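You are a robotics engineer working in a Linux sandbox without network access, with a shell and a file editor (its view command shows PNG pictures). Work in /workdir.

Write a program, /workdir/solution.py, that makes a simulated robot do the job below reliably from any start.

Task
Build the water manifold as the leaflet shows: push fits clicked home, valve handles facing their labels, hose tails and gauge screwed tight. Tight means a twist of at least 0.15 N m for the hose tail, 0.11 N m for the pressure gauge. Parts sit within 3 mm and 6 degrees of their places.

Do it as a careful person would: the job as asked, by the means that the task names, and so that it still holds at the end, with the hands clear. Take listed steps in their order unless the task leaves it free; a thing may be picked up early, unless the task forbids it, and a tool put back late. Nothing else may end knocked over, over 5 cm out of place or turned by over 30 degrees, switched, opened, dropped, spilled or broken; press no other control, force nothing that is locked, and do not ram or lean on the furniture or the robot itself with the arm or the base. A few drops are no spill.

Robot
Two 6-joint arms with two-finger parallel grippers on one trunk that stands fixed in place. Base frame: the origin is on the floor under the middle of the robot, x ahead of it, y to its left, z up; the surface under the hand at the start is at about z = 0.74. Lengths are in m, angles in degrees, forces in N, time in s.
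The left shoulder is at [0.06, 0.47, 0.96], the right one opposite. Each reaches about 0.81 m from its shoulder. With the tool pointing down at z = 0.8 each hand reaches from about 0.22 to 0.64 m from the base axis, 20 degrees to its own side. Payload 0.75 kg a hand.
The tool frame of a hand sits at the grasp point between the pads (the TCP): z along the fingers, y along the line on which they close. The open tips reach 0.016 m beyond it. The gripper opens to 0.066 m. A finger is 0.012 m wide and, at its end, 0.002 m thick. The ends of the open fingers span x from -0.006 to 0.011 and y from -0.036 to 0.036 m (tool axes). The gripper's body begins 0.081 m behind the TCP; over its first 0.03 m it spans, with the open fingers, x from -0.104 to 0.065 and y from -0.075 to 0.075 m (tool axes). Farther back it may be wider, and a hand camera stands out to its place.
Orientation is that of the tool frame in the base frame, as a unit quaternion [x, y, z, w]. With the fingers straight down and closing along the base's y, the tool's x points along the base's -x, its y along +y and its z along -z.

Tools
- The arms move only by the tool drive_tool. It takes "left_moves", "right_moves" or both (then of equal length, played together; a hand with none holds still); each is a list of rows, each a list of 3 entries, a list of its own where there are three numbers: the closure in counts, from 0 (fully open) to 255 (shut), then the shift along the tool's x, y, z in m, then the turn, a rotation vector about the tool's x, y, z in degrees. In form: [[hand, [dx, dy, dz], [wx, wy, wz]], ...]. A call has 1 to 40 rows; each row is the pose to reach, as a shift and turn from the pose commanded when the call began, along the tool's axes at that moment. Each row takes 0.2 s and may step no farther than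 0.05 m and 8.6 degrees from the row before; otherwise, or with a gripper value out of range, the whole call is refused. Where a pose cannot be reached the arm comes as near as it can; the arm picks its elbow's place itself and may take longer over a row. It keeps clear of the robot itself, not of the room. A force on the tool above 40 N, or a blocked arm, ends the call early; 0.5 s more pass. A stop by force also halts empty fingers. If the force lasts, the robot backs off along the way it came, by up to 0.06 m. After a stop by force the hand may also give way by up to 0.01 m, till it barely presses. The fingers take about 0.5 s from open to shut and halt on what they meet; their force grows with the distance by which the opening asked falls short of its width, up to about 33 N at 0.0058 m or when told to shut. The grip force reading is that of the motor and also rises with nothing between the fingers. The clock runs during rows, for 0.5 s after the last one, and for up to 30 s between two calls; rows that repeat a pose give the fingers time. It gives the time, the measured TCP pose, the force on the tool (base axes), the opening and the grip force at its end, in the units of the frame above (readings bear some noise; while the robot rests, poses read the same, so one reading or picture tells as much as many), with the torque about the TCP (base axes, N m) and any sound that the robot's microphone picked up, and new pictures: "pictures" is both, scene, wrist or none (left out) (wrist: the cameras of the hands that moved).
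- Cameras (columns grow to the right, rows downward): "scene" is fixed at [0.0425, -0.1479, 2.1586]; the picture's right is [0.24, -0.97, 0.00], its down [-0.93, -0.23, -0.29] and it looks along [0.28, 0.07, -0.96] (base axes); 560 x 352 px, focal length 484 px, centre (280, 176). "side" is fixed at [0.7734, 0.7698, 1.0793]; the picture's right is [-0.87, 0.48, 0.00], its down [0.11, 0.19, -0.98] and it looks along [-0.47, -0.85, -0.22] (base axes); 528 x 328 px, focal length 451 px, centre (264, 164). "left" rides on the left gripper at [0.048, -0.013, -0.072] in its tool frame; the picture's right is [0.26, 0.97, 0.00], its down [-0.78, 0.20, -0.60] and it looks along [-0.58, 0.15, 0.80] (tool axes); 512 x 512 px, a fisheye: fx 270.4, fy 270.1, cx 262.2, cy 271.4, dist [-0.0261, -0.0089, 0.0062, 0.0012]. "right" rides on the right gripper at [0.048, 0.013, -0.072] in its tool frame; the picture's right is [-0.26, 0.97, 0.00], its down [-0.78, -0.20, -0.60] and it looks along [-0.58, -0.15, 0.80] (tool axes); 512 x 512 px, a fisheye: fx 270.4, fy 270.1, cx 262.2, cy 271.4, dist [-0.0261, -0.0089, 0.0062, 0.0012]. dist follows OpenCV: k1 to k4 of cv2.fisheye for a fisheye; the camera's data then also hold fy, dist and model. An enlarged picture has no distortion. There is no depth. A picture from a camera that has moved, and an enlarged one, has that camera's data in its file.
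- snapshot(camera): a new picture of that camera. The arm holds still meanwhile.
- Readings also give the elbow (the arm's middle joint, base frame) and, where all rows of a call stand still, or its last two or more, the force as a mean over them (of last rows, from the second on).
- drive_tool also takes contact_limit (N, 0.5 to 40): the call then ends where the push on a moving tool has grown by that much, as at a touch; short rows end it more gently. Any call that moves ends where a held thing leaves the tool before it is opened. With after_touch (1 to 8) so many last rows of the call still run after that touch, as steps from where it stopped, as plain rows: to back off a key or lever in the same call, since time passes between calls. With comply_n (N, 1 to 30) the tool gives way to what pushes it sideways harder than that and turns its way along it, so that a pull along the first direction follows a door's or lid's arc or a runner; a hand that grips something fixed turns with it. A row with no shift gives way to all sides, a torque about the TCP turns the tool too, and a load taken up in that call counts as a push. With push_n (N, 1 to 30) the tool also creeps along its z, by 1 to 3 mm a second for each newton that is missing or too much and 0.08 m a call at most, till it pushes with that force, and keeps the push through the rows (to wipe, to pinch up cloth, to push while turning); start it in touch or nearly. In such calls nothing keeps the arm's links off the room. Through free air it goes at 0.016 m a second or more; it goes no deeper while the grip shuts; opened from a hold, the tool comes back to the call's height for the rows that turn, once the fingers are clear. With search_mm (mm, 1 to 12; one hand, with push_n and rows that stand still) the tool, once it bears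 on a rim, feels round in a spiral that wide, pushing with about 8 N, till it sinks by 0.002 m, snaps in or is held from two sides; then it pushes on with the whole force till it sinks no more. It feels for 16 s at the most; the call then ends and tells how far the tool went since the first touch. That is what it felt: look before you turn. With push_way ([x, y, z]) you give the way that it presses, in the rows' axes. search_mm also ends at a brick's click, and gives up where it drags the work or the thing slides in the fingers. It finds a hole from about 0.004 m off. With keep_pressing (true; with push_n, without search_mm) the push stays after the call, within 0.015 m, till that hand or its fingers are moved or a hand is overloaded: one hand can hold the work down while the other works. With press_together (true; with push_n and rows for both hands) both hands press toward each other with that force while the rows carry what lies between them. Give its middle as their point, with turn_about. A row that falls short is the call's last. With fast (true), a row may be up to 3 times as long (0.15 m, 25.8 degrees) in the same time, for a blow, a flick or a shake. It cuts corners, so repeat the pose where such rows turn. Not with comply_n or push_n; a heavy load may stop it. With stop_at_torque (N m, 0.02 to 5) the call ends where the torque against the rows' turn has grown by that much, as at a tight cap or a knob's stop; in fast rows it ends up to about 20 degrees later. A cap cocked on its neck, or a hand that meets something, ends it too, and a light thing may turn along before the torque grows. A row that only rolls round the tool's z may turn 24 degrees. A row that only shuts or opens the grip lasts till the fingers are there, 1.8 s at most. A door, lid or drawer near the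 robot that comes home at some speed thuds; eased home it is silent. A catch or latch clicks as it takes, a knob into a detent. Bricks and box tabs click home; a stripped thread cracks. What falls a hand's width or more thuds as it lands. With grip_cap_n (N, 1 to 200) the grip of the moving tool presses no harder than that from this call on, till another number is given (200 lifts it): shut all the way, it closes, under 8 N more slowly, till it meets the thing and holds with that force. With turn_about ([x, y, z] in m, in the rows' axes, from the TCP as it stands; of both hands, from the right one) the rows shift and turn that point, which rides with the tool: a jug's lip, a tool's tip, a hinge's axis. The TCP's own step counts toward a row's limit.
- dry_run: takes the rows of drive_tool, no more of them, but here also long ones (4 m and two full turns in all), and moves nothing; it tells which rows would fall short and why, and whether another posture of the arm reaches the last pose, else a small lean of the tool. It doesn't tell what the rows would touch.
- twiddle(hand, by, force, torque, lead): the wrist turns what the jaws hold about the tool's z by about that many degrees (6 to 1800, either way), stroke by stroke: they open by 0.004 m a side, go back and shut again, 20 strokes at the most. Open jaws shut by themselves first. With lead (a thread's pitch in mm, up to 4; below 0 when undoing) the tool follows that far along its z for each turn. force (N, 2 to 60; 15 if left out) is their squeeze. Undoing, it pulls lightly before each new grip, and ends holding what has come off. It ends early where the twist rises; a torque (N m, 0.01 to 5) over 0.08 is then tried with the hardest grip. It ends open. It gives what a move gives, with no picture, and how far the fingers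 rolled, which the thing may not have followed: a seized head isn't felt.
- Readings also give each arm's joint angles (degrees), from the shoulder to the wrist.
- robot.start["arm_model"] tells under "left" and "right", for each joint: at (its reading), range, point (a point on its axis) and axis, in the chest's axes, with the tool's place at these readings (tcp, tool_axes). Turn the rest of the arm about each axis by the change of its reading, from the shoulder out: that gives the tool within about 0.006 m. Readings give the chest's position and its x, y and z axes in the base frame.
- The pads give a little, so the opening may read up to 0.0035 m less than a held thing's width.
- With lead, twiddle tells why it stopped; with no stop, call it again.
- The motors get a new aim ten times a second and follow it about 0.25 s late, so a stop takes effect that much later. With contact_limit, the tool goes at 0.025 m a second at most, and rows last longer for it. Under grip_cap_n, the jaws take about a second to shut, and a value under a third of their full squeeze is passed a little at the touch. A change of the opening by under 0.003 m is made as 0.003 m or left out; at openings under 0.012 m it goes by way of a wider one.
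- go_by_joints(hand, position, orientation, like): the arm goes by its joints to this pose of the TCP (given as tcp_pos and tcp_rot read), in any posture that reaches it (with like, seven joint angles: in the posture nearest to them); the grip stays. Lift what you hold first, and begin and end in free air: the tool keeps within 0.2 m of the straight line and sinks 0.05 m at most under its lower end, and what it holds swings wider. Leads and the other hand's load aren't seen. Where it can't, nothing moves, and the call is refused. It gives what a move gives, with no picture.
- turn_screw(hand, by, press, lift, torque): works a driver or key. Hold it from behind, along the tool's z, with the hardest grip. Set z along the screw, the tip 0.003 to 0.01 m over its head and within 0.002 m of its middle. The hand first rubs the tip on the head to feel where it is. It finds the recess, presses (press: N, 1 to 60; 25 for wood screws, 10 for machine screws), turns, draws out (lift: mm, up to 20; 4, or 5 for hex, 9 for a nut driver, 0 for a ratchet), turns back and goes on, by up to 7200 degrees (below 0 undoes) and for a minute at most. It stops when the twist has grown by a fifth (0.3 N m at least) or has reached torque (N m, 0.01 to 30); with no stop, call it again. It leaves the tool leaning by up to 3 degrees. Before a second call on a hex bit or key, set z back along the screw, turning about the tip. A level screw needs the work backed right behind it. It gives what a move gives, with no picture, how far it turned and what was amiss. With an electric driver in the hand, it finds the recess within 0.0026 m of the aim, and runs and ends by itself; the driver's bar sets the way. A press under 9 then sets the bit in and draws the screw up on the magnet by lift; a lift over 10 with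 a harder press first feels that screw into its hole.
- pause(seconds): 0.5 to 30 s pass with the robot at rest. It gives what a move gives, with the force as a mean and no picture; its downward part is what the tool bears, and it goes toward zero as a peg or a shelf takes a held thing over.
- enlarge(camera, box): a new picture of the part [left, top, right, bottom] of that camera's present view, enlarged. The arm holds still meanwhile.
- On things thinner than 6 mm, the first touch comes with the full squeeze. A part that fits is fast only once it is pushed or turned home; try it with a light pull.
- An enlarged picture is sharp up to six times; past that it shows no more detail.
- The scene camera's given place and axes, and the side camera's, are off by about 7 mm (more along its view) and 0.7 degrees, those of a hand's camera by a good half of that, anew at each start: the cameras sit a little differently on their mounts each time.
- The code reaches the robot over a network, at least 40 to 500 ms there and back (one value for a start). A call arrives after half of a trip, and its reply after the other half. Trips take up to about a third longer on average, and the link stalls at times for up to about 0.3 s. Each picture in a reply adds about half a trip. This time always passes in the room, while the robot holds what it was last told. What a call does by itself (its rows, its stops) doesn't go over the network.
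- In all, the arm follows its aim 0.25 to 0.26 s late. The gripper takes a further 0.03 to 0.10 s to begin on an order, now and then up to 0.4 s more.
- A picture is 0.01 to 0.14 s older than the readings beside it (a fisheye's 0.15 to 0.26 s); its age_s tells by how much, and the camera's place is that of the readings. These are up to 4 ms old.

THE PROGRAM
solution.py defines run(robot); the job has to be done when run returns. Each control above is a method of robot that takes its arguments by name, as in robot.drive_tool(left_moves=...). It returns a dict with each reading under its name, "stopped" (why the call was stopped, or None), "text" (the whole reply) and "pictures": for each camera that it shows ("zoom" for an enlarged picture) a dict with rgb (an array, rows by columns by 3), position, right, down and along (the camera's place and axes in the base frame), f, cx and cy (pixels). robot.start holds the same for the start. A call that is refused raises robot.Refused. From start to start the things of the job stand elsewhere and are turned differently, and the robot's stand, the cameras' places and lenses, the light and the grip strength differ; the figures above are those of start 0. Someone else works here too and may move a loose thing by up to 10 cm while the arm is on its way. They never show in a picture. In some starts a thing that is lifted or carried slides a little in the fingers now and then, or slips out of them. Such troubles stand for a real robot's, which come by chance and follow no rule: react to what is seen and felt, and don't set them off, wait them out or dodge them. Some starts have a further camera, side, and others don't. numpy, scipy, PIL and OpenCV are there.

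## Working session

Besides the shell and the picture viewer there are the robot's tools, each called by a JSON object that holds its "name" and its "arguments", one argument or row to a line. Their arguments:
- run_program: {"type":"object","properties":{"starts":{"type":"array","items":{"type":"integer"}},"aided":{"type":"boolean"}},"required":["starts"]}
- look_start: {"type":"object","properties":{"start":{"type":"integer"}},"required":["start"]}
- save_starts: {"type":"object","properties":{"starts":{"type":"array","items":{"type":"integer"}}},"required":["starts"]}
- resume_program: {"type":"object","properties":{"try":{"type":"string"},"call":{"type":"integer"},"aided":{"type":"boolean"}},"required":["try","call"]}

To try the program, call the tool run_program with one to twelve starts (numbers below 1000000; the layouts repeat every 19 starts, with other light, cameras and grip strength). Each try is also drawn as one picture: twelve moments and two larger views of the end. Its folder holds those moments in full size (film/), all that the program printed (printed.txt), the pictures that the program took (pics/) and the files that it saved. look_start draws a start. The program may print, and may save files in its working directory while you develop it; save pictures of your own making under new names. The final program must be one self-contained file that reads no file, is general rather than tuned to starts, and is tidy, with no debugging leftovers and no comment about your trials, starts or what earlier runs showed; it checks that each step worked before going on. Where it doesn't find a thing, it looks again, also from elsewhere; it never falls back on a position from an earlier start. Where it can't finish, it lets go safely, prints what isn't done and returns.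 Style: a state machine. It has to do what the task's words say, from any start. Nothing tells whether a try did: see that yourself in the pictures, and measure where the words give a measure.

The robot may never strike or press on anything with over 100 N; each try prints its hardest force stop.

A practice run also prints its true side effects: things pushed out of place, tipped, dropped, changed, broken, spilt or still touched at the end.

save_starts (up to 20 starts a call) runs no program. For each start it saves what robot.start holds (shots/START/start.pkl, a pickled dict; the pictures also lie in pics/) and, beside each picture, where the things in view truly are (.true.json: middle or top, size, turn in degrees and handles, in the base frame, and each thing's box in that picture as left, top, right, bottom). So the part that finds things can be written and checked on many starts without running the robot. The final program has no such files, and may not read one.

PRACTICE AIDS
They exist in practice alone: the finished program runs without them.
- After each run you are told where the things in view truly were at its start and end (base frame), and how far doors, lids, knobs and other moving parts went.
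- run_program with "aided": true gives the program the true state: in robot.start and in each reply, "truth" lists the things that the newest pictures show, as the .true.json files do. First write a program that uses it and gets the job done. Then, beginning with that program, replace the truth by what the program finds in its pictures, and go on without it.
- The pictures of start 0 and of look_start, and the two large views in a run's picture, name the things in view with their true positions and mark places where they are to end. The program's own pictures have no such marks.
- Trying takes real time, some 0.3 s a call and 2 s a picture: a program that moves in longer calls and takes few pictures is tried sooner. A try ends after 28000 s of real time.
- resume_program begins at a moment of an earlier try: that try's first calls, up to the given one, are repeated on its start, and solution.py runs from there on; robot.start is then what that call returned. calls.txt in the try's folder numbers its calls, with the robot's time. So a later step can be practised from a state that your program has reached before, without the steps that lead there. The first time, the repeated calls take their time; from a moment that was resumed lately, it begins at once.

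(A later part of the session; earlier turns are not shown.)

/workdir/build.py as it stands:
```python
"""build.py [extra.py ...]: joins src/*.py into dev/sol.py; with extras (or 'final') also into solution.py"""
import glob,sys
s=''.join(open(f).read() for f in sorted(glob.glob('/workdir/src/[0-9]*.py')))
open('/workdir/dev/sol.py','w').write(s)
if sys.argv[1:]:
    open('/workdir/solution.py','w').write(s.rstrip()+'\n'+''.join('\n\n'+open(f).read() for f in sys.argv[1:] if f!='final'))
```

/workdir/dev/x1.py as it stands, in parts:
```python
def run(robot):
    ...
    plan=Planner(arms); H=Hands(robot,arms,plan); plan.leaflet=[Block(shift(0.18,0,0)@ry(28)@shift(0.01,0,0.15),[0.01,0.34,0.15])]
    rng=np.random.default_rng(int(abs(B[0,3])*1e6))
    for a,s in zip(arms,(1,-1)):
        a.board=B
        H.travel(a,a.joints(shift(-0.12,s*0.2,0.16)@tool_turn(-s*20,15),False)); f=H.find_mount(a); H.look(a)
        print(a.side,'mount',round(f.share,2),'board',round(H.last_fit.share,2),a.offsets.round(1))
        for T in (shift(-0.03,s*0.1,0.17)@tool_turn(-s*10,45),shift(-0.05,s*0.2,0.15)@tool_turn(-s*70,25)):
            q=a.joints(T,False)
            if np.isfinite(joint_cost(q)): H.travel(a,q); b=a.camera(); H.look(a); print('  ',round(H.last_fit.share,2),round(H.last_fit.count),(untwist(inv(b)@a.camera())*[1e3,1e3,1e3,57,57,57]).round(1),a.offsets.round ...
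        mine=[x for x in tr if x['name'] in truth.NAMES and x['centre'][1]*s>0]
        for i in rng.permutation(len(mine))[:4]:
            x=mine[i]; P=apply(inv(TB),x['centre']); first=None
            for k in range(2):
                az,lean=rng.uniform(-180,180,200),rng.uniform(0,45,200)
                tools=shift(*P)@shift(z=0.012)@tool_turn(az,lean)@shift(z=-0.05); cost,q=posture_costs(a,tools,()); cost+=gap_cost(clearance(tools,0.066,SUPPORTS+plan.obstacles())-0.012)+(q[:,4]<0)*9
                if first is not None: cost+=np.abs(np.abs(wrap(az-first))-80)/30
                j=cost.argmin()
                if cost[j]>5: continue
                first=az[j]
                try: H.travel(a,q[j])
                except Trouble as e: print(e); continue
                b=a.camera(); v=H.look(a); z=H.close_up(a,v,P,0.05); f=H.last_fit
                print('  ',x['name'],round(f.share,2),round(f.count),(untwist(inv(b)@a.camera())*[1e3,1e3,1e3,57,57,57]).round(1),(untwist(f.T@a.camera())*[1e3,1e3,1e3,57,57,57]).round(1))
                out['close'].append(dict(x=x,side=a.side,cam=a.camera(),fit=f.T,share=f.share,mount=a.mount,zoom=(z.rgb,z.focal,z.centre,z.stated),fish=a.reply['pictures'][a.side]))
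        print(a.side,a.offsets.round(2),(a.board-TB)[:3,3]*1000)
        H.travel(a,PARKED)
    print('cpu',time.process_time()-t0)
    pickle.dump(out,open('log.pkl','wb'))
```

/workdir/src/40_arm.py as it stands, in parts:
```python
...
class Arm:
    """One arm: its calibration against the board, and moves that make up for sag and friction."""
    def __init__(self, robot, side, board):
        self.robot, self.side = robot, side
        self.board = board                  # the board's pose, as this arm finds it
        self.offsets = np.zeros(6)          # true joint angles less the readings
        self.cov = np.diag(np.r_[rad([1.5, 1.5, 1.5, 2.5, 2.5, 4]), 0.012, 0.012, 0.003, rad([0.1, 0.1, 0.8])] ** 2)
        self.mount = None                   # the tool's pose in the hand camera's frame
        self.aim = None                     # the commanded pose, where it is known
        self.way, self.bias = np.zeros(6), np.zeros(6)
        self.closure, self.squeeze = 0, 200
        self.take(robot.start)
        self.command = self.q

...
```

```bash
cd /workdir; sed -i 's/0.012, 0.012, 0.003, rad/0.02, 0.02, 0.004, rad/' src/40_arm.py
python - <<'E'
s=open('/workdir/dev/x1.py').read()
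s=s.replace("    rng=np","    out['looks']=[]; old=Arm.calibrate\n    def cal(a,f): out['looks'].append((a.side,a.q,f.T,f.cov,a.mount,f.share)); old(a,f)\n    Arm.calibrate=cal; out['B']=B\n    rng=np")
s=s.replace("print('  ',","str(('  ',").replace(".round(1),a.offsets.round(1))\n        mine",".round(1),a.offsets.round(1)))\n        mine").replace("57,57,57]).round(1))\n                out","57,57,57]).round(1)))\n                out")
open('/workdir/dev/x1.py','w').write(s)
E
python build.py dev/x1.py; python -c "import ast;ast.parse(open('solution.py').read())"
```

```text
(no output)
```

{"name": "run_program", "arguments": {
  "starts": [1008,1010,1011,1012,1013,1016,1020,1023,1024,1026],
  "aided": true
}}

```text
start 1008: the program ran to its end; ended at 107 s after 80 calls; force stops 0; side effects: none; picture: runs/012_start1008/film.png
truly, at the start (base frame, m): strainer washer middle [0.433, -0.122, 0.761], turned 92.0 degrees; strainer washer middle [0.389, -0.156, 0.761], turned -169.0 degrees; strainer washer middle [0.467, -0.354, 0.761], turned -105.0 degrees; short riser pipe middle [0.649, 0.407, 0.764], turned 91.0 degrees; red valve middle [0.566, 0.437, 0.756], turned 80.0 degrees; hose tail middle [0.324, 0.192, 0.759], turned 127.0 degrees; medium riser pipe middle [0.616, 0.349, 0.765], turned 92.0 degrees; blue valve middle [0.654, 0.216, 0.768], turned 66.0 degrees; hose tail middle [0.621, 0.103, 0.767], turned -86.0 degrees; long riser pipe middle [0.387, 0.163, 0.765], turned -128.0 degrees; yellow valve middle [0.415, 0.366, 0.768], turned -126.0 degrees; hose tail middle [0.364, -0.012, 0.767], turned -10.0 degrees; gauge adaptor middle [0.631, -0.204, 0.769], turned -153.0 degrees; pressure gauge middle [0.554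, -0.365, 0.77], turned -170.0 degrees; manifold pipe middle [0.515, 0.01, 0.786], turned -90.0 degrees; manifold work board middle [0.495, 0.01, 0.752], turned -90.0 degrees
truly, at the end (base frame, m): strainer washer middle [0.433, -0.122, 0.761], turned 92.0 degrees; strainer washer middle [0.389, -0.156, 0.761], turned -169.0 degrees; strainer washer middle [0.467, -0.354, 0.761], turned -105.0 degrees; short riser pipe middle [0.649, 0.407, 0.764], turned 91.0 degrees; red valve middle [0.566, 0.437, 0.756], turned 80.0 degrees; hose tail middle [0.324, 0.192, 0.759], turned 127.0 degrees; medium riser pipe middle [0.616, 0.349, 0.765], turned 92.0 degrees; blue valve middle [0.654, 0.216, 0.768], turned 66.0 degrees; hose tail middle [0.621, 0.103, 0.767], turned -86.0 degrees; long riser pipe middle [0.392, 0.099, 0.765], turned 18.0 degrees; yellow valve middle [0.415, 0.366, 0.768], turned -126.0 degrees; hose tail middle [0.364, -0.012, 0.767], turned -10.0 degrees; gauge adaptor middle [0.631, -0.204, 0.769], turned -153.0 degrees; pressure gauge middle [0.554, -0.365, 0.77], turned -170.0 degrees
board [-6.92 -8.25  0.  ] -0.2588129519508433 0.44062975699999996
left mount 0.9 board 0.77 [ 0.   0.1 -0.  -1.6  0.7  1.5]
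left [ 0.65  0.36 -0.7  -2.    1.23  2.86] [-1.62  1.77  0.44]
right mount 0.91 board 0.77 [ 0.4 -0.4 -0.1 -2.1 -0.4 -1.5]
right [-0.59 -0.28  1.1  -1.32 -2.17 -2.56] [11.16 -7.86 -5.78]
cpu 5.303092774

start 1010: the program ran to its end; ended at 94 s after 77 calls; force stops 0; side effects: none; picture: runs/012_start1010/film.png
truly, at the start (base frame, m): strainer washer middle [0.423, -0.005, 0.761], turned 86.0 degrees; strainer washer middle [0.38, -0.211, 0.761], turned 147.0 degrees; strainer washer middle [0.381, -0.265, 0.761], turned 145.0 degrees; short riser pipe middle [0.552, 0.406, 0.765], turned -85.0 degrees; red valve middle [0.346, 0.393, 0.768], turned 85.0 degrees; hose tail middle [0.327, 0.295, 0.759], turned -101.0 degrees; medium riser pipe middle [0.504, 0.414, 0.788], turned 40.0 degrees; blue valve middle [0.391, 0.503, 0.768], turned -25.0 degrees; hose tail middle [0.323, -0.048, 0.762], turned 167.0 degrees; long riser pipe middle [0.529, 0.484, 0.764], turned -26.0 degrees; yellow valve middle [0.425, 0.4, 0.771], turned -107.0 degrees; hose tail middle [0.351, 0.057, 0.767], turned -133.0 degrees; gauge adaptor middle [0.37, -0.147, 0.769], turned 22.0 degrees; pressure gauge middle [0.524, -0.264, 0.77], turned -89.0 degrees; manifold work board middle [0.495, 0.11, 0.752], turned -90.0 degrees; manifold pipe middle [0.515, 0.11, 0.786], turned -90.0 degrees
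truly, at the end (base frame, m): strainer washer middle [0.423, -0.005, 0.761], turned 86.0 degrees; strainer washer middle [0.38, -0.211, 0.761], turned 147.0 degrees; strainer washer middle [0.381, -0.265, 0.761], turned 145.0 degrees; short riser pipe middle [0.552, 0.406, 0.765], turned -85.0 degrees; red valve middle [0.346, 0.393, 0.768], turned 85.0 degrees; hose tail middle [0.327, 0.295, 0.759], turned -101.0 degrees; medium riser pipe middle [0.504, 0.414, 0.788], turned 40.0 degrees; blue valve middle [0.391, 0.503, 0.768], turned -25.0 degrees; hose tail middle [0.323, -0.048, 0.762], turned 167.0 degrees; long riser pipe middle [0.529, 0.484, 0.764], turned -26.0 degrees; yellow valve middle [0.425, 0.4, 0.771], turned -107.0 degrees; hose tail middle [0.351, 0.057, 0.767], turned -133.0 degrees; gauge adaptor middle [0.37, -0.147, 0.769], turned 22.0 degrees; pressure gauge middle [0.524, -0.264, 0.77], turned -89.0 degrees
board [1.65 0.83 0.  ] -0.28427168074215275 0.959545574
left mount 0.89 board 0.82 [ 0.3 -0.  -0.1 -2.  -1.  -2.8]
left [ 1.03 -0.08  0.06 -2.32 -0.95 -1.91] [ 1.4  -0.3   0.26]
right mount 0.92 board 0.79 [ 0.4 -0.3 -0.  -0.5  1.3 -3. ]
right [ 0.59  0.38  0.33 -0.39 -0.31 -3.13] [-1.9   4.43 -6.91]
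cpu 5.554259517

start 1011: the program ran to its end; ended at 96 s after 73 calls; force stops 0; side effects: none; picture: runs/012_start1011/film.png
truly, at the start (base frame, m): strainer washer middle [0.466, -0.378, 0.761], turned -83.0 degrees; strainer washer middle [0.613, -0.156, 0.761], turned -31.0 degrees; strainer washer middle [0.541, -0.212, 0.762], turned 64.0 degrees; short riser pipe middle [0.512, 0.458, 0.753], turned -64.0 degrees; red valve middle [0.677, 0.3, 0.763], turned -1.0 degrees; hose tail middle [0.427, 0.117, 0.767], turned 20.0 degrees; medium riser pipe middle [0.346, 0.209, 0.765], turned 163.0 degrees; blue valve middle [0.633, 0.436, 0.756], turned 89.0 degrees; hose tail middle [0.374, -0.064, 0.767], turned -120.0 degrees; long riser pipe middle [0.402, 0.275, 0.764], turned -59.0 degrees; yellow valve middle [0.629, 0.136, 0.768], turned 82.0 degrees; hose tail middle [0.378, -0.318, 0.767], turned -5.0 degrees; gauge adaptor middle [0.413, -0.19, 0.769], turned 165.0 degrees; pressure gauge middle [0.543, -0.366, 0.772], turned -180.0 degrees; manifold pipe middle [0.515, 0.01, 0.786], turned -90.0 degrees; manifold work board middle [0.495, 0.01, 0.752], turned -90.0 degrees
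truly, at the end (base frame, m): strainer washer middle [0.466, -0.378, 0.761], turned -83.0 degrees; strainer washer middle [0.613, -0.156, 0.761], turned -31.0 degrees; strainer washer middle [0.541, -0.212, 0.762], turned 64.0 degrees; short riser pipe middle [0.512, 0.458, 0.753], turned -64.0 degrees; red valve middle [0.677, 0.3, 0.763], turned -1.0 degrees; hose tail middle [0.427, 0.117, 0.767], turned 20.0 degrees; medium riser pipe middle [0.346, 0.209, 0.765], turned 163.0 degrees; blue valve middle [0.633, 0.436, 0.756], turned 89.0 degrees; hose tail middle [0.374, -0.064, 0.767], turned -120.0 degrees; long riser pipe middle [0.402, 0.275, 0.764], turned -59.0 degrees; yellow valve middle [0.629, 0.136, 0.768], turned 82.0 degrees; hose tail middle [0.378, -0.318, 0.767], turned -5.0 degrees; gauge adaptor middle [0.413, -0.19, 0.769], turned 165.0 degrees; pressure gauge middle [0.563, -0.365, 0.773], turned -173.0 degrees
board [ 9.96 -6.24  0.  ] -0.6664947392465765 0.3377341050000001
left mount 0.92 board 0.82 [ 0.2  0.1 -0.1  2.3 -0.5 -2.3]
left [-0.29 -0.14 -0.02  2.49 -0.14 -2.92] [-2.66 -5.63 -0.19]
right mount 0.96 board 0.81 [-0.5  0.2  0.1 -1.4  2.2 -0. ]
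right [-0.08 -0.21  0.34 -1.26  2.51  0.03] [-6.02 -4.32  0.07]
cpu 4.614628892

start 1012: the program ran to its end; ended at 112 s after 77 calls; force stops 0; side effects: none; picture: runs/012_start1012/film.png
truly, at the start (base frame, m): strainer washer middle [0.36, -0.023, 0.761], turned -58.0 degrees; strainer washer middle [0.335, -0.075, 0.761], turned -127.0 degrees; strainer washer middle [0.335, -0.261, 0.761], turned 11.0 degrees; short riser pipe middle [0.293, 0.152, 0.764], turned 22.0 degrees; red valve middle [0.324, 0.372, 0.768], turned 31.0 degrees; hose tail middle [0.321, -0.177, 0.767], turned 17.0 degrees; medium riser pipe middle [0.371, 0.068, 0.764], turned -108.0 degrees; blue valve middle [0.346, 0.276, 0.768], turned -180.0 degrees; hose tail middle [0.289, -0.033, 0.767], turned -42.0 degrees; long riser pipe middle [0.556, 0.441, 0.764], turned -4.0 degrees; yellow valve middle [0.586, 0.189, 0.768], turned -100.0 degrees; hose tail middle [0.295, 0.025, 0.767], turned -92.0 degrees; gauge adaptor middle [0.386, -0.305, 0.769], turned -87.0 degrees; pressure gauge middle [0.478, -0.228, 0.771], turned 80.0 degrees; manifold pipe middle [0.465, 0.06, 0.786], turned -90.0 degrees; manifold work board middle [0.445, 0.06, 0.752], turned -90.0 degrees
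truly, at the end (base frame, m): strainer washer middle [0.36, -0.023, 0.761], turned -58.0 degrees; strainer washer middle [0.335, -0.075, 0.761], turned -127.0 degrees; strainer washer middle [0.335, -0.261, 0.761], turned 11.0 degrees; short riser pipe middle [0.293, 0.152, 0.764], turned 22.0 degrees; red valve middle [0.324, 0.372, 0.768], turned 31.0 degrees; hose tail middle [0.321, -0.177, 0.767], turned 17.0 degrees; medium riser pipe middle [0.371, 0.068, 0.764], turned -108.0 degrees; blue valve middle [0.346, 0.276, 0.768], turned -180.0 degrees; hose tail middle [0.289, -0.033, 0.767], turned -42.0 degrees; long riser pipe middle [0.556, 0.441, 0.764], turned -4.0 degrees; yellow valve middle [0.586, 0.189, 0.768], turned -100.0 degrees; hose tail middle [0.295, 0.025, 0.767], turned -92.0 degrees; gauge adaptor middle [0.386, -0.305, 0.769], turned -87.0 degrees; pressure gauge middle [0.478, -0.228, 0.771], turned 80.0 degrees
board [  9.02 -11.68   0.  ] -0.5858238610087169 0.4486139229999999
left mount 0.82 board 0.76 [ 0.5  0.2 -0.3 -1.8  0.6 -4. ]
left [ 0.55 -0.06 -0.2  -2.    0.71 -3.33] [-1.25  2.02  1.52]
right mount 0.96 board 0.78 [-0.2  0.   0.  -1.  -0.1 -0.7]
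right [-0.44  0.33 -0.66 -0.73  0.1  -1.38] [ 7.63 -5.71  0.24]
cpu 5.1063971089999995

start 1013: the program ran to its end; ended at 111 s after 82 calls; force stops 0; side effects: none; picture: runs/012_start1013/film.png
truly, at the start (base frame, m): strainer washer middle [0.446, -0.309, 0.749], turned -172.0 degrees; strainer washer middle [0.42, -0.007, 0.761], turned 112.0 degrees; strainer washer middle [0.403, -0.052, 0.761], turned -9.0 degrees; short riser pipe middle [0.45, 0.492, 0.764], turned 27.0 degrees; red valve middle [0.546, 0.508, 0.768], turned 16.0 degrees; hose tail middle [0.412, 0.313, 0.767], turned -101.0 degrees; medium riser pipe middle [0.57, 0.424, 0.765], turned -98.0 degrees; blue valve middle [0.367, 0.261, 0.768], turned 117.0 degrees; hose tail middle [0.352, 0.347, 0.767], turned -130.0 degrees; long riser pipe middle [0.634, 0.492, 0.764], turned -176.0 degrees; yellow valve middle [0.623, 0.296, 0.768], turned 48.0 degrees; hose tail middle [0.357, 0.021, 0.767], turned 121.0 degrees; gauge adaptor middle [0.607, -0.063, 0.769], turned 138.0 degrees; pressure gauge middle [0.589, -0.198, 0.77], turned 37.0 degrees; manifold pipe middle [0.515, 0.11, 0.786], turned -90.0 degrees; manifold work board middle [0.495, 0.11, 0.752], turned -90.0 degrees
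truly, at the end (base frame, m): strainer washer middle [0.446, -0.309, 0.749], turned -172.0 degrees; strainer washer middle [0.42, -0.007, 0.761], turned 112.0 degrees; strainer washer middle [0.403, -0.052, 0.761], turned -9.0 degrees; short riser pipe middle [0.45, 0.492, 0.764], turned 27.0 degrees; red valve middle [0.546, 0.508, 0.768], turned 16.0 degrees; hose tail middle [0.412, 0.313, 0.767], turned -101.0 degrees; medium riser pipe middle [0.495, 0.418, 0.765], turned -97.0 degrees; blue valve middle [0.367, 0.261, 0.768], turned 117.0 degrees; hose tail middle [0.352, 0.347, 0.767], turned -130.0 degrees; long riser pipe middle [0.634, 0.492, 0.764], turned -176.0 degrees; yellow valve middle [0.623, 0.296, 0.768], turned 48.0 degrees; hose tail middle [0.357, 0.021, 0.767], turned 121.0 degrees; gauge adaptor middle [0.607, -0.063, 0.769], turned 138.0 degrees; pressure gauge middle [0.589, -0.198, 0.77], turned 37.0 degrees
board [-8.09  2.39  0.  ] -0.34440605773262545 0.7387272260000001
left mount 0.94 board 0.72 [-0.5  0.   0.1  1.3  0.5  3.4]
left [ 0.3  -0.62 -0.29  1.16  1.5   4.29] [-5.37 -5.09  3.65]
right mount 0.9 board 0.78 [ 0.4 -0.1 -0.1  2.5 -1.  -0.5]
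right [-0.9  -0.17 -0.5   3.06 -0.57 -2.62] [5.26 2.6  0.94]
cpu 5.103505433

start 1016: the program ran to its end; ended at 101 s after 73 calls; force stops 0; side effects: none; picture: runs/012_start1016/film.png
truly, at the start (base frame, m): strainer washer middle [0.317, -0.213, 0.761], turned 164.0 degrees; strainer washer middle [0.285, -0.122, 0.761], turned 131.0 degrees; strainer washer middle [0.338, -0.258, 0.761], turned -104.0 degrees; short riser pipe middle [0.606, 0.141, 0.764], turned 34.0 degrees; red valve middle [0.457, 0.401, 0.768], turned -149.0 degrees; hose tail middle [0.611, 0.263, 0.761], turned 5.0 degrees; medium riser pipe middle [0.638, 0.533, 0.753], turned -119.0 degrees; blue valve middle [0.308, 0.229, 0.768], turned 3.0 degrees; hose tail middle [0.352, -0.127, 0.767], turned -100.0 degrees; long riser pipe middle [0.35, 0.313, 0.765], turned 158.0 degrees; yellow valve middle [0.311, 0.157, 0.768], turned 108.0 degrees; hose tail middle [0.314, -0.025, 0.767], turned 2.0 degrees; gauge adaptor middle [0.374, -0.368, 0.757], turned -90.0 degrees; pressure gauge middle [0.471, -0.416, 0.758], turned -146.0 degrees; manifold pipe middle [0.465, 0.06, 0.786], turned -90.0 degrees; manifold work board middle [0.445, 0.06, 0.752], turned -90.0 degrees
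truly, at the end (base frame, m): strainer washer middle [0.317, -0.213, 0.761], turned 164.0 degrees; strainer washer middle [0.285, -0.122, 0.761], turned 131.0 degrees; strainer washer middle [0.338, -0.258, 0.761], turned -104.0 degrees; short riser pipe middle [0.606, 0.141, 0.764], turned 34.0 degrees; red valve middle [0.457, 0.401, 0.768], turned -149.0 degrees; hose tail middle [0.611, 0.263, 0.761], turned 5.0 degrees; medium riser pipe middle [0.638, 0.533, 0.753], turned -119.0 degrees; blue valve middle [0.308, 0.229, 0.768], turned 3.0 degrees; hose tail middle [0.352, -0.127, 0.767], turned -100.0 degrees; long riser pipe middle [0.35, 0.313, 0.765], turned 158.0 degrees; yellow valve middle [0.311, 0.157, 0.768], turned 108.0 degrees; hose tail middle [0.314, -0.025, 0.767], turned 2.0 degrees; gauge adaptor middle [0.374, -0.368, 0.757], turned -90.0 degrees; pressure gauge middle [0.471, -0.416, 0.758], turned -146.0 degrees
board [12.6  13.72  0.  ] -0.7133205161720112 0.31664511900000003
left mount 0.95 board 0.82 [-0.5  0.1 -0.  -1.5 -1.1 -0.5]
left [ 0.88 -0.42  0.56 -2.2  -0.52  1.84] [-1.75  0.19  0.59]
right mount 0.88 board 0.76 [-0.1  0.3 -0.3 -1.4 -1.   2.1]
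right [-0.29  0.32 -0.68 -1.11 -0.56  1.69] [10.75 -5.1   0.47]
cpu 4.8382349399999995

start 1020: the program ran to its end; ended at 118 s after 79 calls; force stops 0; side effects: none; picture: runs/012_start1020/film.png
truly, at the start (base frame, m): strainer washer middle [0.411, -0.163, 0.761], turned -179.0 degrees; strainer washer middle [0.398, -0.351, 0.761], turned 53.0 degrees; strainer washer middle [0.669, -0.156, 0.751], turned -106.0 degrees; short riser pipe middle [0.342, -0.017, 0.764], turned -107.0 degrees; red valve middle [0.588, 0.405, 0.768], turned 151.0 degrees; hose tail middle [0.699, 0.186, 0.755], turned -101.0 degrees; medium riser pipe middle [0.347, 0.086, 0.764], turned -84.0 degrees; blue valve middle [0.483, 0.402, 0.768], turned 156.0 degrees; hose tail middle [0.368, 0.122, 0.767], turned -105.0 degrees; long riser pipe middle [0.398, 0.218, 0.765], turned 18.0 degrees; yellow valve middle [0.427, 0.29, 0.772], turned 116.0 degrees; hose tail middle [0.596, -0.196, 0.767], turned -143.0 degrees; gauge adaptor middle [0.337, -0.141, 0.768], turned 9.0 degrees; pressure gauge middle [0.505, -0.386, 0.77], turned -42.0 degrees; manifold pipe middle [0.515, 0.01, 0.786], turned -90.0 degrees; manifold work board middle [0.495, 0.01, 0.752], turned -90.0 degrees
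truly, at the end (base frame, m): strainer washer middle [0.411, -0.163, 0.761], turned -179.0 degrees; strainer washer middle [0.398, -0.351, 0.761], turned 53.0 degrees; strainer washer middle [0.669, -0.156, 0.751], turned -106.0 degrees; short riser pipe middle [0.342, -0.017, 0.764], turned -107.0 degrees; red valve middle [0.588, 0.405, 0.768], turned 151.0 degrees; hose tail middle [0.699, 0.186, 0.755], turned -101.0 degrees; medium riser pipe middle [0.347, 0.086, 0.764], turned -84.0 degrees; blue valve middle [0.483, 0.402, 0.768], turned 156.0 degrees; hose tail middle [0.368, 0.122, 0.767], turned -105.0 degrees; long riser pipe middle [0.398, 0.218, 0.765], turned 18.0 degrees; yellow valve middle [0.427, 0.29, 0.772], turned 116.0 degrees; hose tail middle [0.596, -0.196, 0.767], turned -143.0 degrees; gauge adaptor middle [0.337, -0.141, 0.768], turned 9.0 degrees; pressure gauge middle [0.505, -0.386, 0.77], turned -42.0 degrees
board [-18.69  -2.38   0.  ] -0.28546313082691865 0.40588410399999997
left mount 0.93 board 0.76 [ 0.9 -0.   0.2 -0.1 -0.9 -3.3]
left [-0.28 -0.3   0.25  0.4  -1.02 -4.64] [2.41 1.04 1.08]
right mount 0.9 board 0.74 [ 0.3 -0.   0.1 -3.1 -1.   0.6]
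right [-0.11  0.08 -0.3  -2.15 -0.89  0.07] [ 9.65 -7.23  1.35]
cpu 4.558016653999999

start 1023: the program ran to its end; ended at 95 s after 79 calls; force stops 0; side effects: none; picture: runs/012_start1023/film.png
truly, at the start (base frame, m): strainer washer middle [0.348, -0.167, 0.761], turned -145.0 degrees; strainer washer middle [0.327, -0.069, 0.761], turned 35.0 degrees; strainer washer middle [0.571, -0.115, 0.761], turned 51.0 degrees; short riser pipe middle [0.371, 0.289, 0.764], turned 1.0 degrees; red valve middle [0.623, 0.34, 0.764], turned -52.0 degrees; hose tail middle [0.36, 0.533, 0.755], turned -42.0 degrees; medium riser pipe middle [0.466, 0.349, 0.765], turned -81.0 degrees; blue valve middle [0.58, 0.232, 0.768], turned 76.0 degrees; hose tail middle [0.276, -0.009, 0.762], turned -165.0 degrees; long riser pipe middle [0.323, 0.302, 0.765], turned -46.0 degrees; yellow valve middle [0.604, 0.143, 0.767], turned -19.0 degrees; hose tail middle [0.327, 0.052, 0.767], turned -88.0 degrees; gauge adaptor middle [0.35, -0.335, 0.769], turned -56.0 degrees; pressure gauge middle [0.475, -0.229, 0.771], turned 43.0 degrees; manifold pipe middle [0.465, 0.06, 0.786], turned -90.0 degrees; manifold work board middle [0.445, 0.06, 0.752], turned -90.0 degrees
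truly, at the end (base frame, m): strainer washer middle [0.348, -0.167, 0.761], turned -145.0 degrees; strainer washer middle [0.327, -0.069, 0.761], turned 35.0 degrees; strainer washer middle [0.571, -0.115, 0.761], turned 51.0 degrees; short riser pipe middle [0.371, 0.289, 0.764], turned 1.0 degrees; red valve middle [0.623, 0.34, 0.764], turned -52.0 degrees; hose tail middle [0.36, 0.533, 0.755], turned -42.0 degrees; medium riser pipe middle [0.466, 0.349, 0.765], turned -81.0 degrees; blue valve middle [0.58, 0.232, 0.768], turned 76.0 degrees; hose tail middle [0.276, -0.009, 0.762], turned -165.0 degrees; long riser pipe middle [0.323, 0.302, 0.765], turned -46.0 degrees; yellow valve middle [0.604, 0.143, 0.767], turned -19.0 degrees; hose tail middle [0.327, 0.052, 0.767], turned -88.0 degrees; gauge adaptor middle [0.35, -0.335, 0.769], turned -56.0 degrees; pressure gauge middle [0.475, -0.229, 0.771], turned 43.0 degrees
board [ 2.63 10.13  0.  ] -0.0702373778869601 0.48914426999999994
left mount 0.96 board 0.83 [-0.2 -0.2 -0.   1.1 -2.9  1.5]
left [-0.03  0.   -0.76  1.57 -2.13  1.16] [ 9.05 -4.69  2.61]
right mount 0.89 board 0.79 [ 0.3  0.  -0.2  0.2  0.6 -1.3]
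right [-0.14 -0.03 -0.62  0.6   1.03 -2.09] [ 0.42 -0.03  1.03]
cpu 4.870162691

start 1024: the program ran to its end; ended at 93 s after 79 calls; force stops 0; side effects: none; picture: runs/012_start1024/film.png
truly, at the start (base frame, m): strainer washer middle [0.393, -0.289, 0.761], turned 130.0 degrees; strainer washer middle [0.502, -0.21, 0.762], turned -55.0 degrees; strainer washer middle [0.415, -0.355, 0.761], turned -172.0 degrees; short riser pipe middle [0.419, 0.015, 0.765], turned -86.0 degrees; red valve middle [0.346, 0.285, 0.768], turned -81.0 degrees; hose tail middle [0.305, -0.189, 0.755], turned -164.0 degrees; medium riser pipe middle [0.65, 0.217, 0.765], turned -13.0 degrees; blue valve middle [0.379, 0.139, 0.768], turned 61.0 degrees; hose tail middle [0.411, -0.119, 0.767], turned 33.0 degrees; long riser pipe middle [0.646, 0.161, 0.764], turned 82.0 degrees; yellow valve middle [0.319, 0.211, 0.761], turned -180.0 degrees; hose tail middle [0.375, -0.055, 0.767], turned 12.0 degrees; gauge adaptor middle [0.642, -0.224, 0.769], turned 172.0 degrees; pressure gauge middle [0.523, -0.366, 0.77], turned 169.0 degrees; manifold pipe middle [0.515, 0.01, 0.786], turned -90.0 degrees; manifold work board middle [0.495, 0.01, 0.752], turned -90.0 degrees
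truly, at the end (base frame, m): strainer washer middle [0.393, -0.289, 0.761], turned 130.0 degrees; strainer washer middle [0.502, -0.21, 0.762], turned -55.0 degrees; strainer washer middle [0.415, -0.355, 0.761], turned -171.0 degrees; short riser pipe middle [0.419, 0.015, 0.765], turned -86.0 degrees; red valve middle [0.346, 0.285, 0.768], turned -81.0 degrees; hose tail middle [0.305, -0.189, 0.755], turned -164.0 degrees; medium riser pipe middle [0.65, 0.217, 0.765], turned -13.0 degrees; blue valve middle [0.379, 0.139, 0.768], turned 61.0 degrees; hose tail middle [0.44, -0.122, 0.767], turned -3.0 degrees; long riser pipe middle [0.646, 0.161, 0.764], turned 82.0 degrees; yellow valve middle [0.319, 0.211, 0.761], turned -180.0 degrees; hose tail middle [0.407, -0.051, 0.767], turned -29.0 degrees; gauge adaptor middle [0.642, -0.224, 0.769], turned 172.0 degrees; pressure gauge middle [0.523, -0.366, 0.77], turned 169.0 degrees
board [ 0.33 -3.62  0.  ] 0.21342710009244406 0.4875652439999999
left mount 0.95 board 0.79 [-0.1  0.1 -0.1 -1.5 -1.2  2.1]
left [ 0.01 -0.04  0.06 -1.39 -1.21  2.32] [6.75 5.18 0.26]
right mount 0.95 board 0.81 [-0.3  0.1  0.  -2.4  0.8  1. ]
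right [ 0.95  0.22 -0.35 -2.96  0.86  2.96] [-1.58 -2.78  0.61]
cpu 4.845152549

start 1026: the program ran to its end; ended at 84 s after 76 calls; force stops 0; side effects: none; picture: runs/012_start1026/film.png
truly, at the start (base frame, m): strainer washer middle [0.349, -0.437, 0.761], turned 147.0 degrees; strainer washer middle [0.567, -0.247, 0.761], turned 163.0 degrees; strainer washer middle [0.363, -0.345, 0.761], turned -136.0 degrees; short riser pipe middle [0.345, 0.218, 0.765], turned -24.0 degrees; red valve middle [0.58, 0.034, 0.768], turned -67.0 degrees; hose tail middle [0.413, 0.263, 0.767], turned 23.0 degrees; medium riser pipe middle [0.291, 0.173, 0.764], turned -38.0 degrees; blue valve middle [0.395, 0.35, 0.768], turned -115.0 degrees; hose tail middle [0.326, 0.021, 0.767], turned -51.0 degrees; long riser pipe middle [0.591, 0.174, 0.764], turned -73.0 degrees; yellow valve middle [0.358, 0.105, 0.768], turned -17.0 degrees; hose tail middle [0.31, -0.339, 0.767], turned 97.0 degrees; gauge adaptor middle [0.37, -0.223, 0.769], turned 29.0 degrees; pressure gauge middle [0.642, -0.31, 0.758], turned 144.0 degrees; manifold pipe middle [0.465, -0.04, 0.786], turned -90.0 degrees; manifold work board middle [0.445, -0.04, 0.752], turned -90.0 degrees
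truly, at the end (base frame, m): strainer washer middle [0.349, -0.437, 0.761], turned 147.0 degrees; strainer washer middle [0.567, -0.247, 0.761], turned 163.0 degrees; strainer washer middle [0.363, -0.345, 0.761], turned -136.0 degrees; short riser pipe middle [0.345, 0.218, 0.765], turned -24.0 degrees; red valve middle [0.58, 0.034, 0.768], turned -67.0 degrees; hose tail middle [0.413, 0.263, 0.767], turned 23.0 degrees; medium riser pipe middle [0.291, 0.173, 0.764], turned -38.0 degrees; blue valve middle [0.395, 0.35, 0.768], turned -115.0 degrees; hose tail middle [0.326, 0.021, 0.767], turned -51.0 degrees; long riser pipe middle [0.591, 0.174, 0.764], turned -73.0 degrees; yellow valve middle [0.358, 0.105, 0.768], turned -17.0 degrees; hose tail middle [0.31, -0.339, 0.767], turned 97.0 degrees; gauge adaptor middle [0.37, -0.223, 0.769], turned 29.0 degrees; pressure gauge middle [0.642, -0.31, 0.758], turned 144.0 degrees
board [0.09 6.43 0.  ] 0.31858765862350985 0.5058127989999999
left mount 0.97 board 0.79 [-0.3 -0.1  0.   1.6 -0.8  2.1]
left [-0.66 -0.15 -0.16  2.23 -0.33  1.11] [ 2.26 -1.42 -0.3 ]
right mount 0.87 board 0.8 [ 0.3 -0.5 -0.3  0.5  2.5 -1.7]
right [ 1.23  0.52 -0.17  0.62  0.92 -1.68] [-8.69 12.17 -9.05]
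cpu 5.058881918
```

```bash
cd /workdir && ls -la . src dev && wc -l src/* dev/*.py && cat build.py
```

```text
.:
total 104
drwxr-xr-x  8 agent agent  4096 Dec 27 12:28 .
drwxr-xr-x 22 root  root   4096 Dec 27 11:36 ..
-rw-r--r--  1 agent agent   390 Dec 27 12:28 build.py
drwxr-xr-x  3 agent agent  4096 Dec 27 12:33 dev
drwxr-xr-x  2 agent agent  4096 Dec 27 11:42 pics
drwxr-xr-x 24 agent agent  4096 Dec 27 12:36 runs
drwxr-xr-x 21 agent agent  4096 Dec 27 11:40 shots
-rw-r--r--  1 agent agent 65481 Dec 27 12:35 solution.py
drwxr-xr-x  2 agent agent  4096 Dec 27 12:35 src
drwxr-xr-x  3 agent agent  4096 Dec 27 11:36 start0

dev:
total 1870372
drwxr-xr-x 3 agent agent      4096 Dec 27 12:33 .
drwxr-xr-x 8 agent agent      4096 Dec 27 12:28 ..
drwxr-xr-x 2 agent agent      4096 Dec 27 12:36 __pycache__
-rw-r--r-- 1 agent agent      3950 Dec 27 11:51 base.py
-rw-r--r-- 1 agent agent    308724 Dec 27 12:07 cal13.pkl
-rw-r--r-- 1 agent agent      4288 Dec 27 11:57 dbg.py
-rw-r--r-- 1 agent agent      9074 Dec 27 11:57 fit.py
-rw-r--r-- 1 agent agent      1108 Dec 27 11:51 mv.py
-rw-r--r-- 1 agent agent      4356 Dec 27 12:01 pm.py
-rw-r--r-- 1 agent agent      5942 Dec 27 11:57 shapes.py
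-rw-r--r-- 1 agent agent 759899263 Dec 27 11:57 shots13.pkl
-rw-r--r-- 1 agent agent 394887802 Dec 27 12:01 shots2.pkl
-rw-r--r-- 1 agent agent     62386 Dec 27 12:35 sol.py
-rw-r--r-- 1 agent agent      1258 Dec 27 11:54 t1.py
-rw-r--r-- 1 agent agent       847 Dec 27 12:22 t10.py
-rw-r--r-- 1 agent agent       847 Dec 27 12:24 t11.py
-rw-r--r-- 1 agent agent       834 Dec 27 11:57 t2.py
-rw-r--r-- 1 agent agent       802 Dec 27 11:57 t3.py
-rw-r--r-- 1 agent agent      1594 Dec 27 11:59 t4.py
-rw-r--r-- 1 agent agent      2031 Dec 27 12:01 t5.py
-rw-r--r-- 1 agent agent       960 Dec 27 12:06 t6.py
-rw-r--r-- 1 agent agent      1648 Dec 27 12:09 t7.py
-rw-r--r-- 1 agent agent       404 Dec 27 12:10 t8.py
-rw-r--r-- 1 agent agent      1262 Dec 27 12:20 t9.py
-rw-r--r-- 1 agent agent      2007 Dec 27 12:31 truth.py
-rw-r--r-- 1 agent agent      2240 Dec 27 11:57 wm.py
-rw-r--r-- 1 agent agent 759962207 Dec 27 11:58 wp.pkl
-rw-r--r-- 1 agent agent      3095 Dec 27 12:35 x1.py

src:
total 84
drwxr-xr-x 2 agent agent  4096 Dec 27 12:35 .
drwxr-xr-x 8 agent agent  4096 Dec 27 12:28 ..
-rw-r--r-- 1 agent agent  3121 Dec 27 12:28 00_geometry.py
-rw-r--r-- 1 agent agent  7062 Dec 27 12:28 10_shapes.py
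-rw-r--r-- 1 agent agent 10404 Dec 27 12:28 20_fitting.py
-rw-r--r-- 1 agent agent  8925 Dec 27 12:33 30_models.py
-rw-r--r-- 1 agent agent 10765 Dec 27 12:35 40_arm.py
-rw-r--r-- 1 agent agent 16403 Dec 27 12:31 50_planning.py
-rw-r--r-- 1 agent agent  2775 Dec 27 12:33 60_survey.py
-rw-r--r-- 1 agent agent  2931 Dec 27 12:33 70_hands.py
   111 src/00_geometry.py
   154 src/10_shapes.py
   202 src/20_fitting.py
   152 src/30_models.py
   210 src/40_arm.py
   305 src/50_planning.py
    58 src/60_survey.py
    62 src/70_hands.py
    74 dev/base.py
    60 dev/dbg.py
   187 dev/fit.py
    20 dev/mv.py
    53 dev/pm.py
   122 dev/shapes.py
  1254 dev/sol.py
    20 dev/t1.py
    12 dev/t10.py
    16 dev/t11.py
    15 dev/t2.py
    16 dev/t3.py
    25 dev/t4.py
    28 dev/t5.py
    14 dev/t6.py
    24 dev/t7.py
    10 dev/t8.py
    20 dev/t9.py
    30 dev/truth.py
    32 dev/wm.py
    40 dev/x1.py
  3326 total
"""build.py [extra.py ...]: joins src/*.py into dev/sol.py; with extras (or 'final') also into solution.py"""
import glob,sys
s=''.join(open(f).read() for f in sorted(glob.glob('/workdir/src/[0-9]*.py')))
open('/workdir/dev/sol.py','w').write(s)
if sys.argv[1:]:
    open('/workdir/solution.py','w').write(s.rstrip()+'\n'+''.join('\n\n'+open(f).read() for f in sys.argv[1:] if f!='final'))
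```

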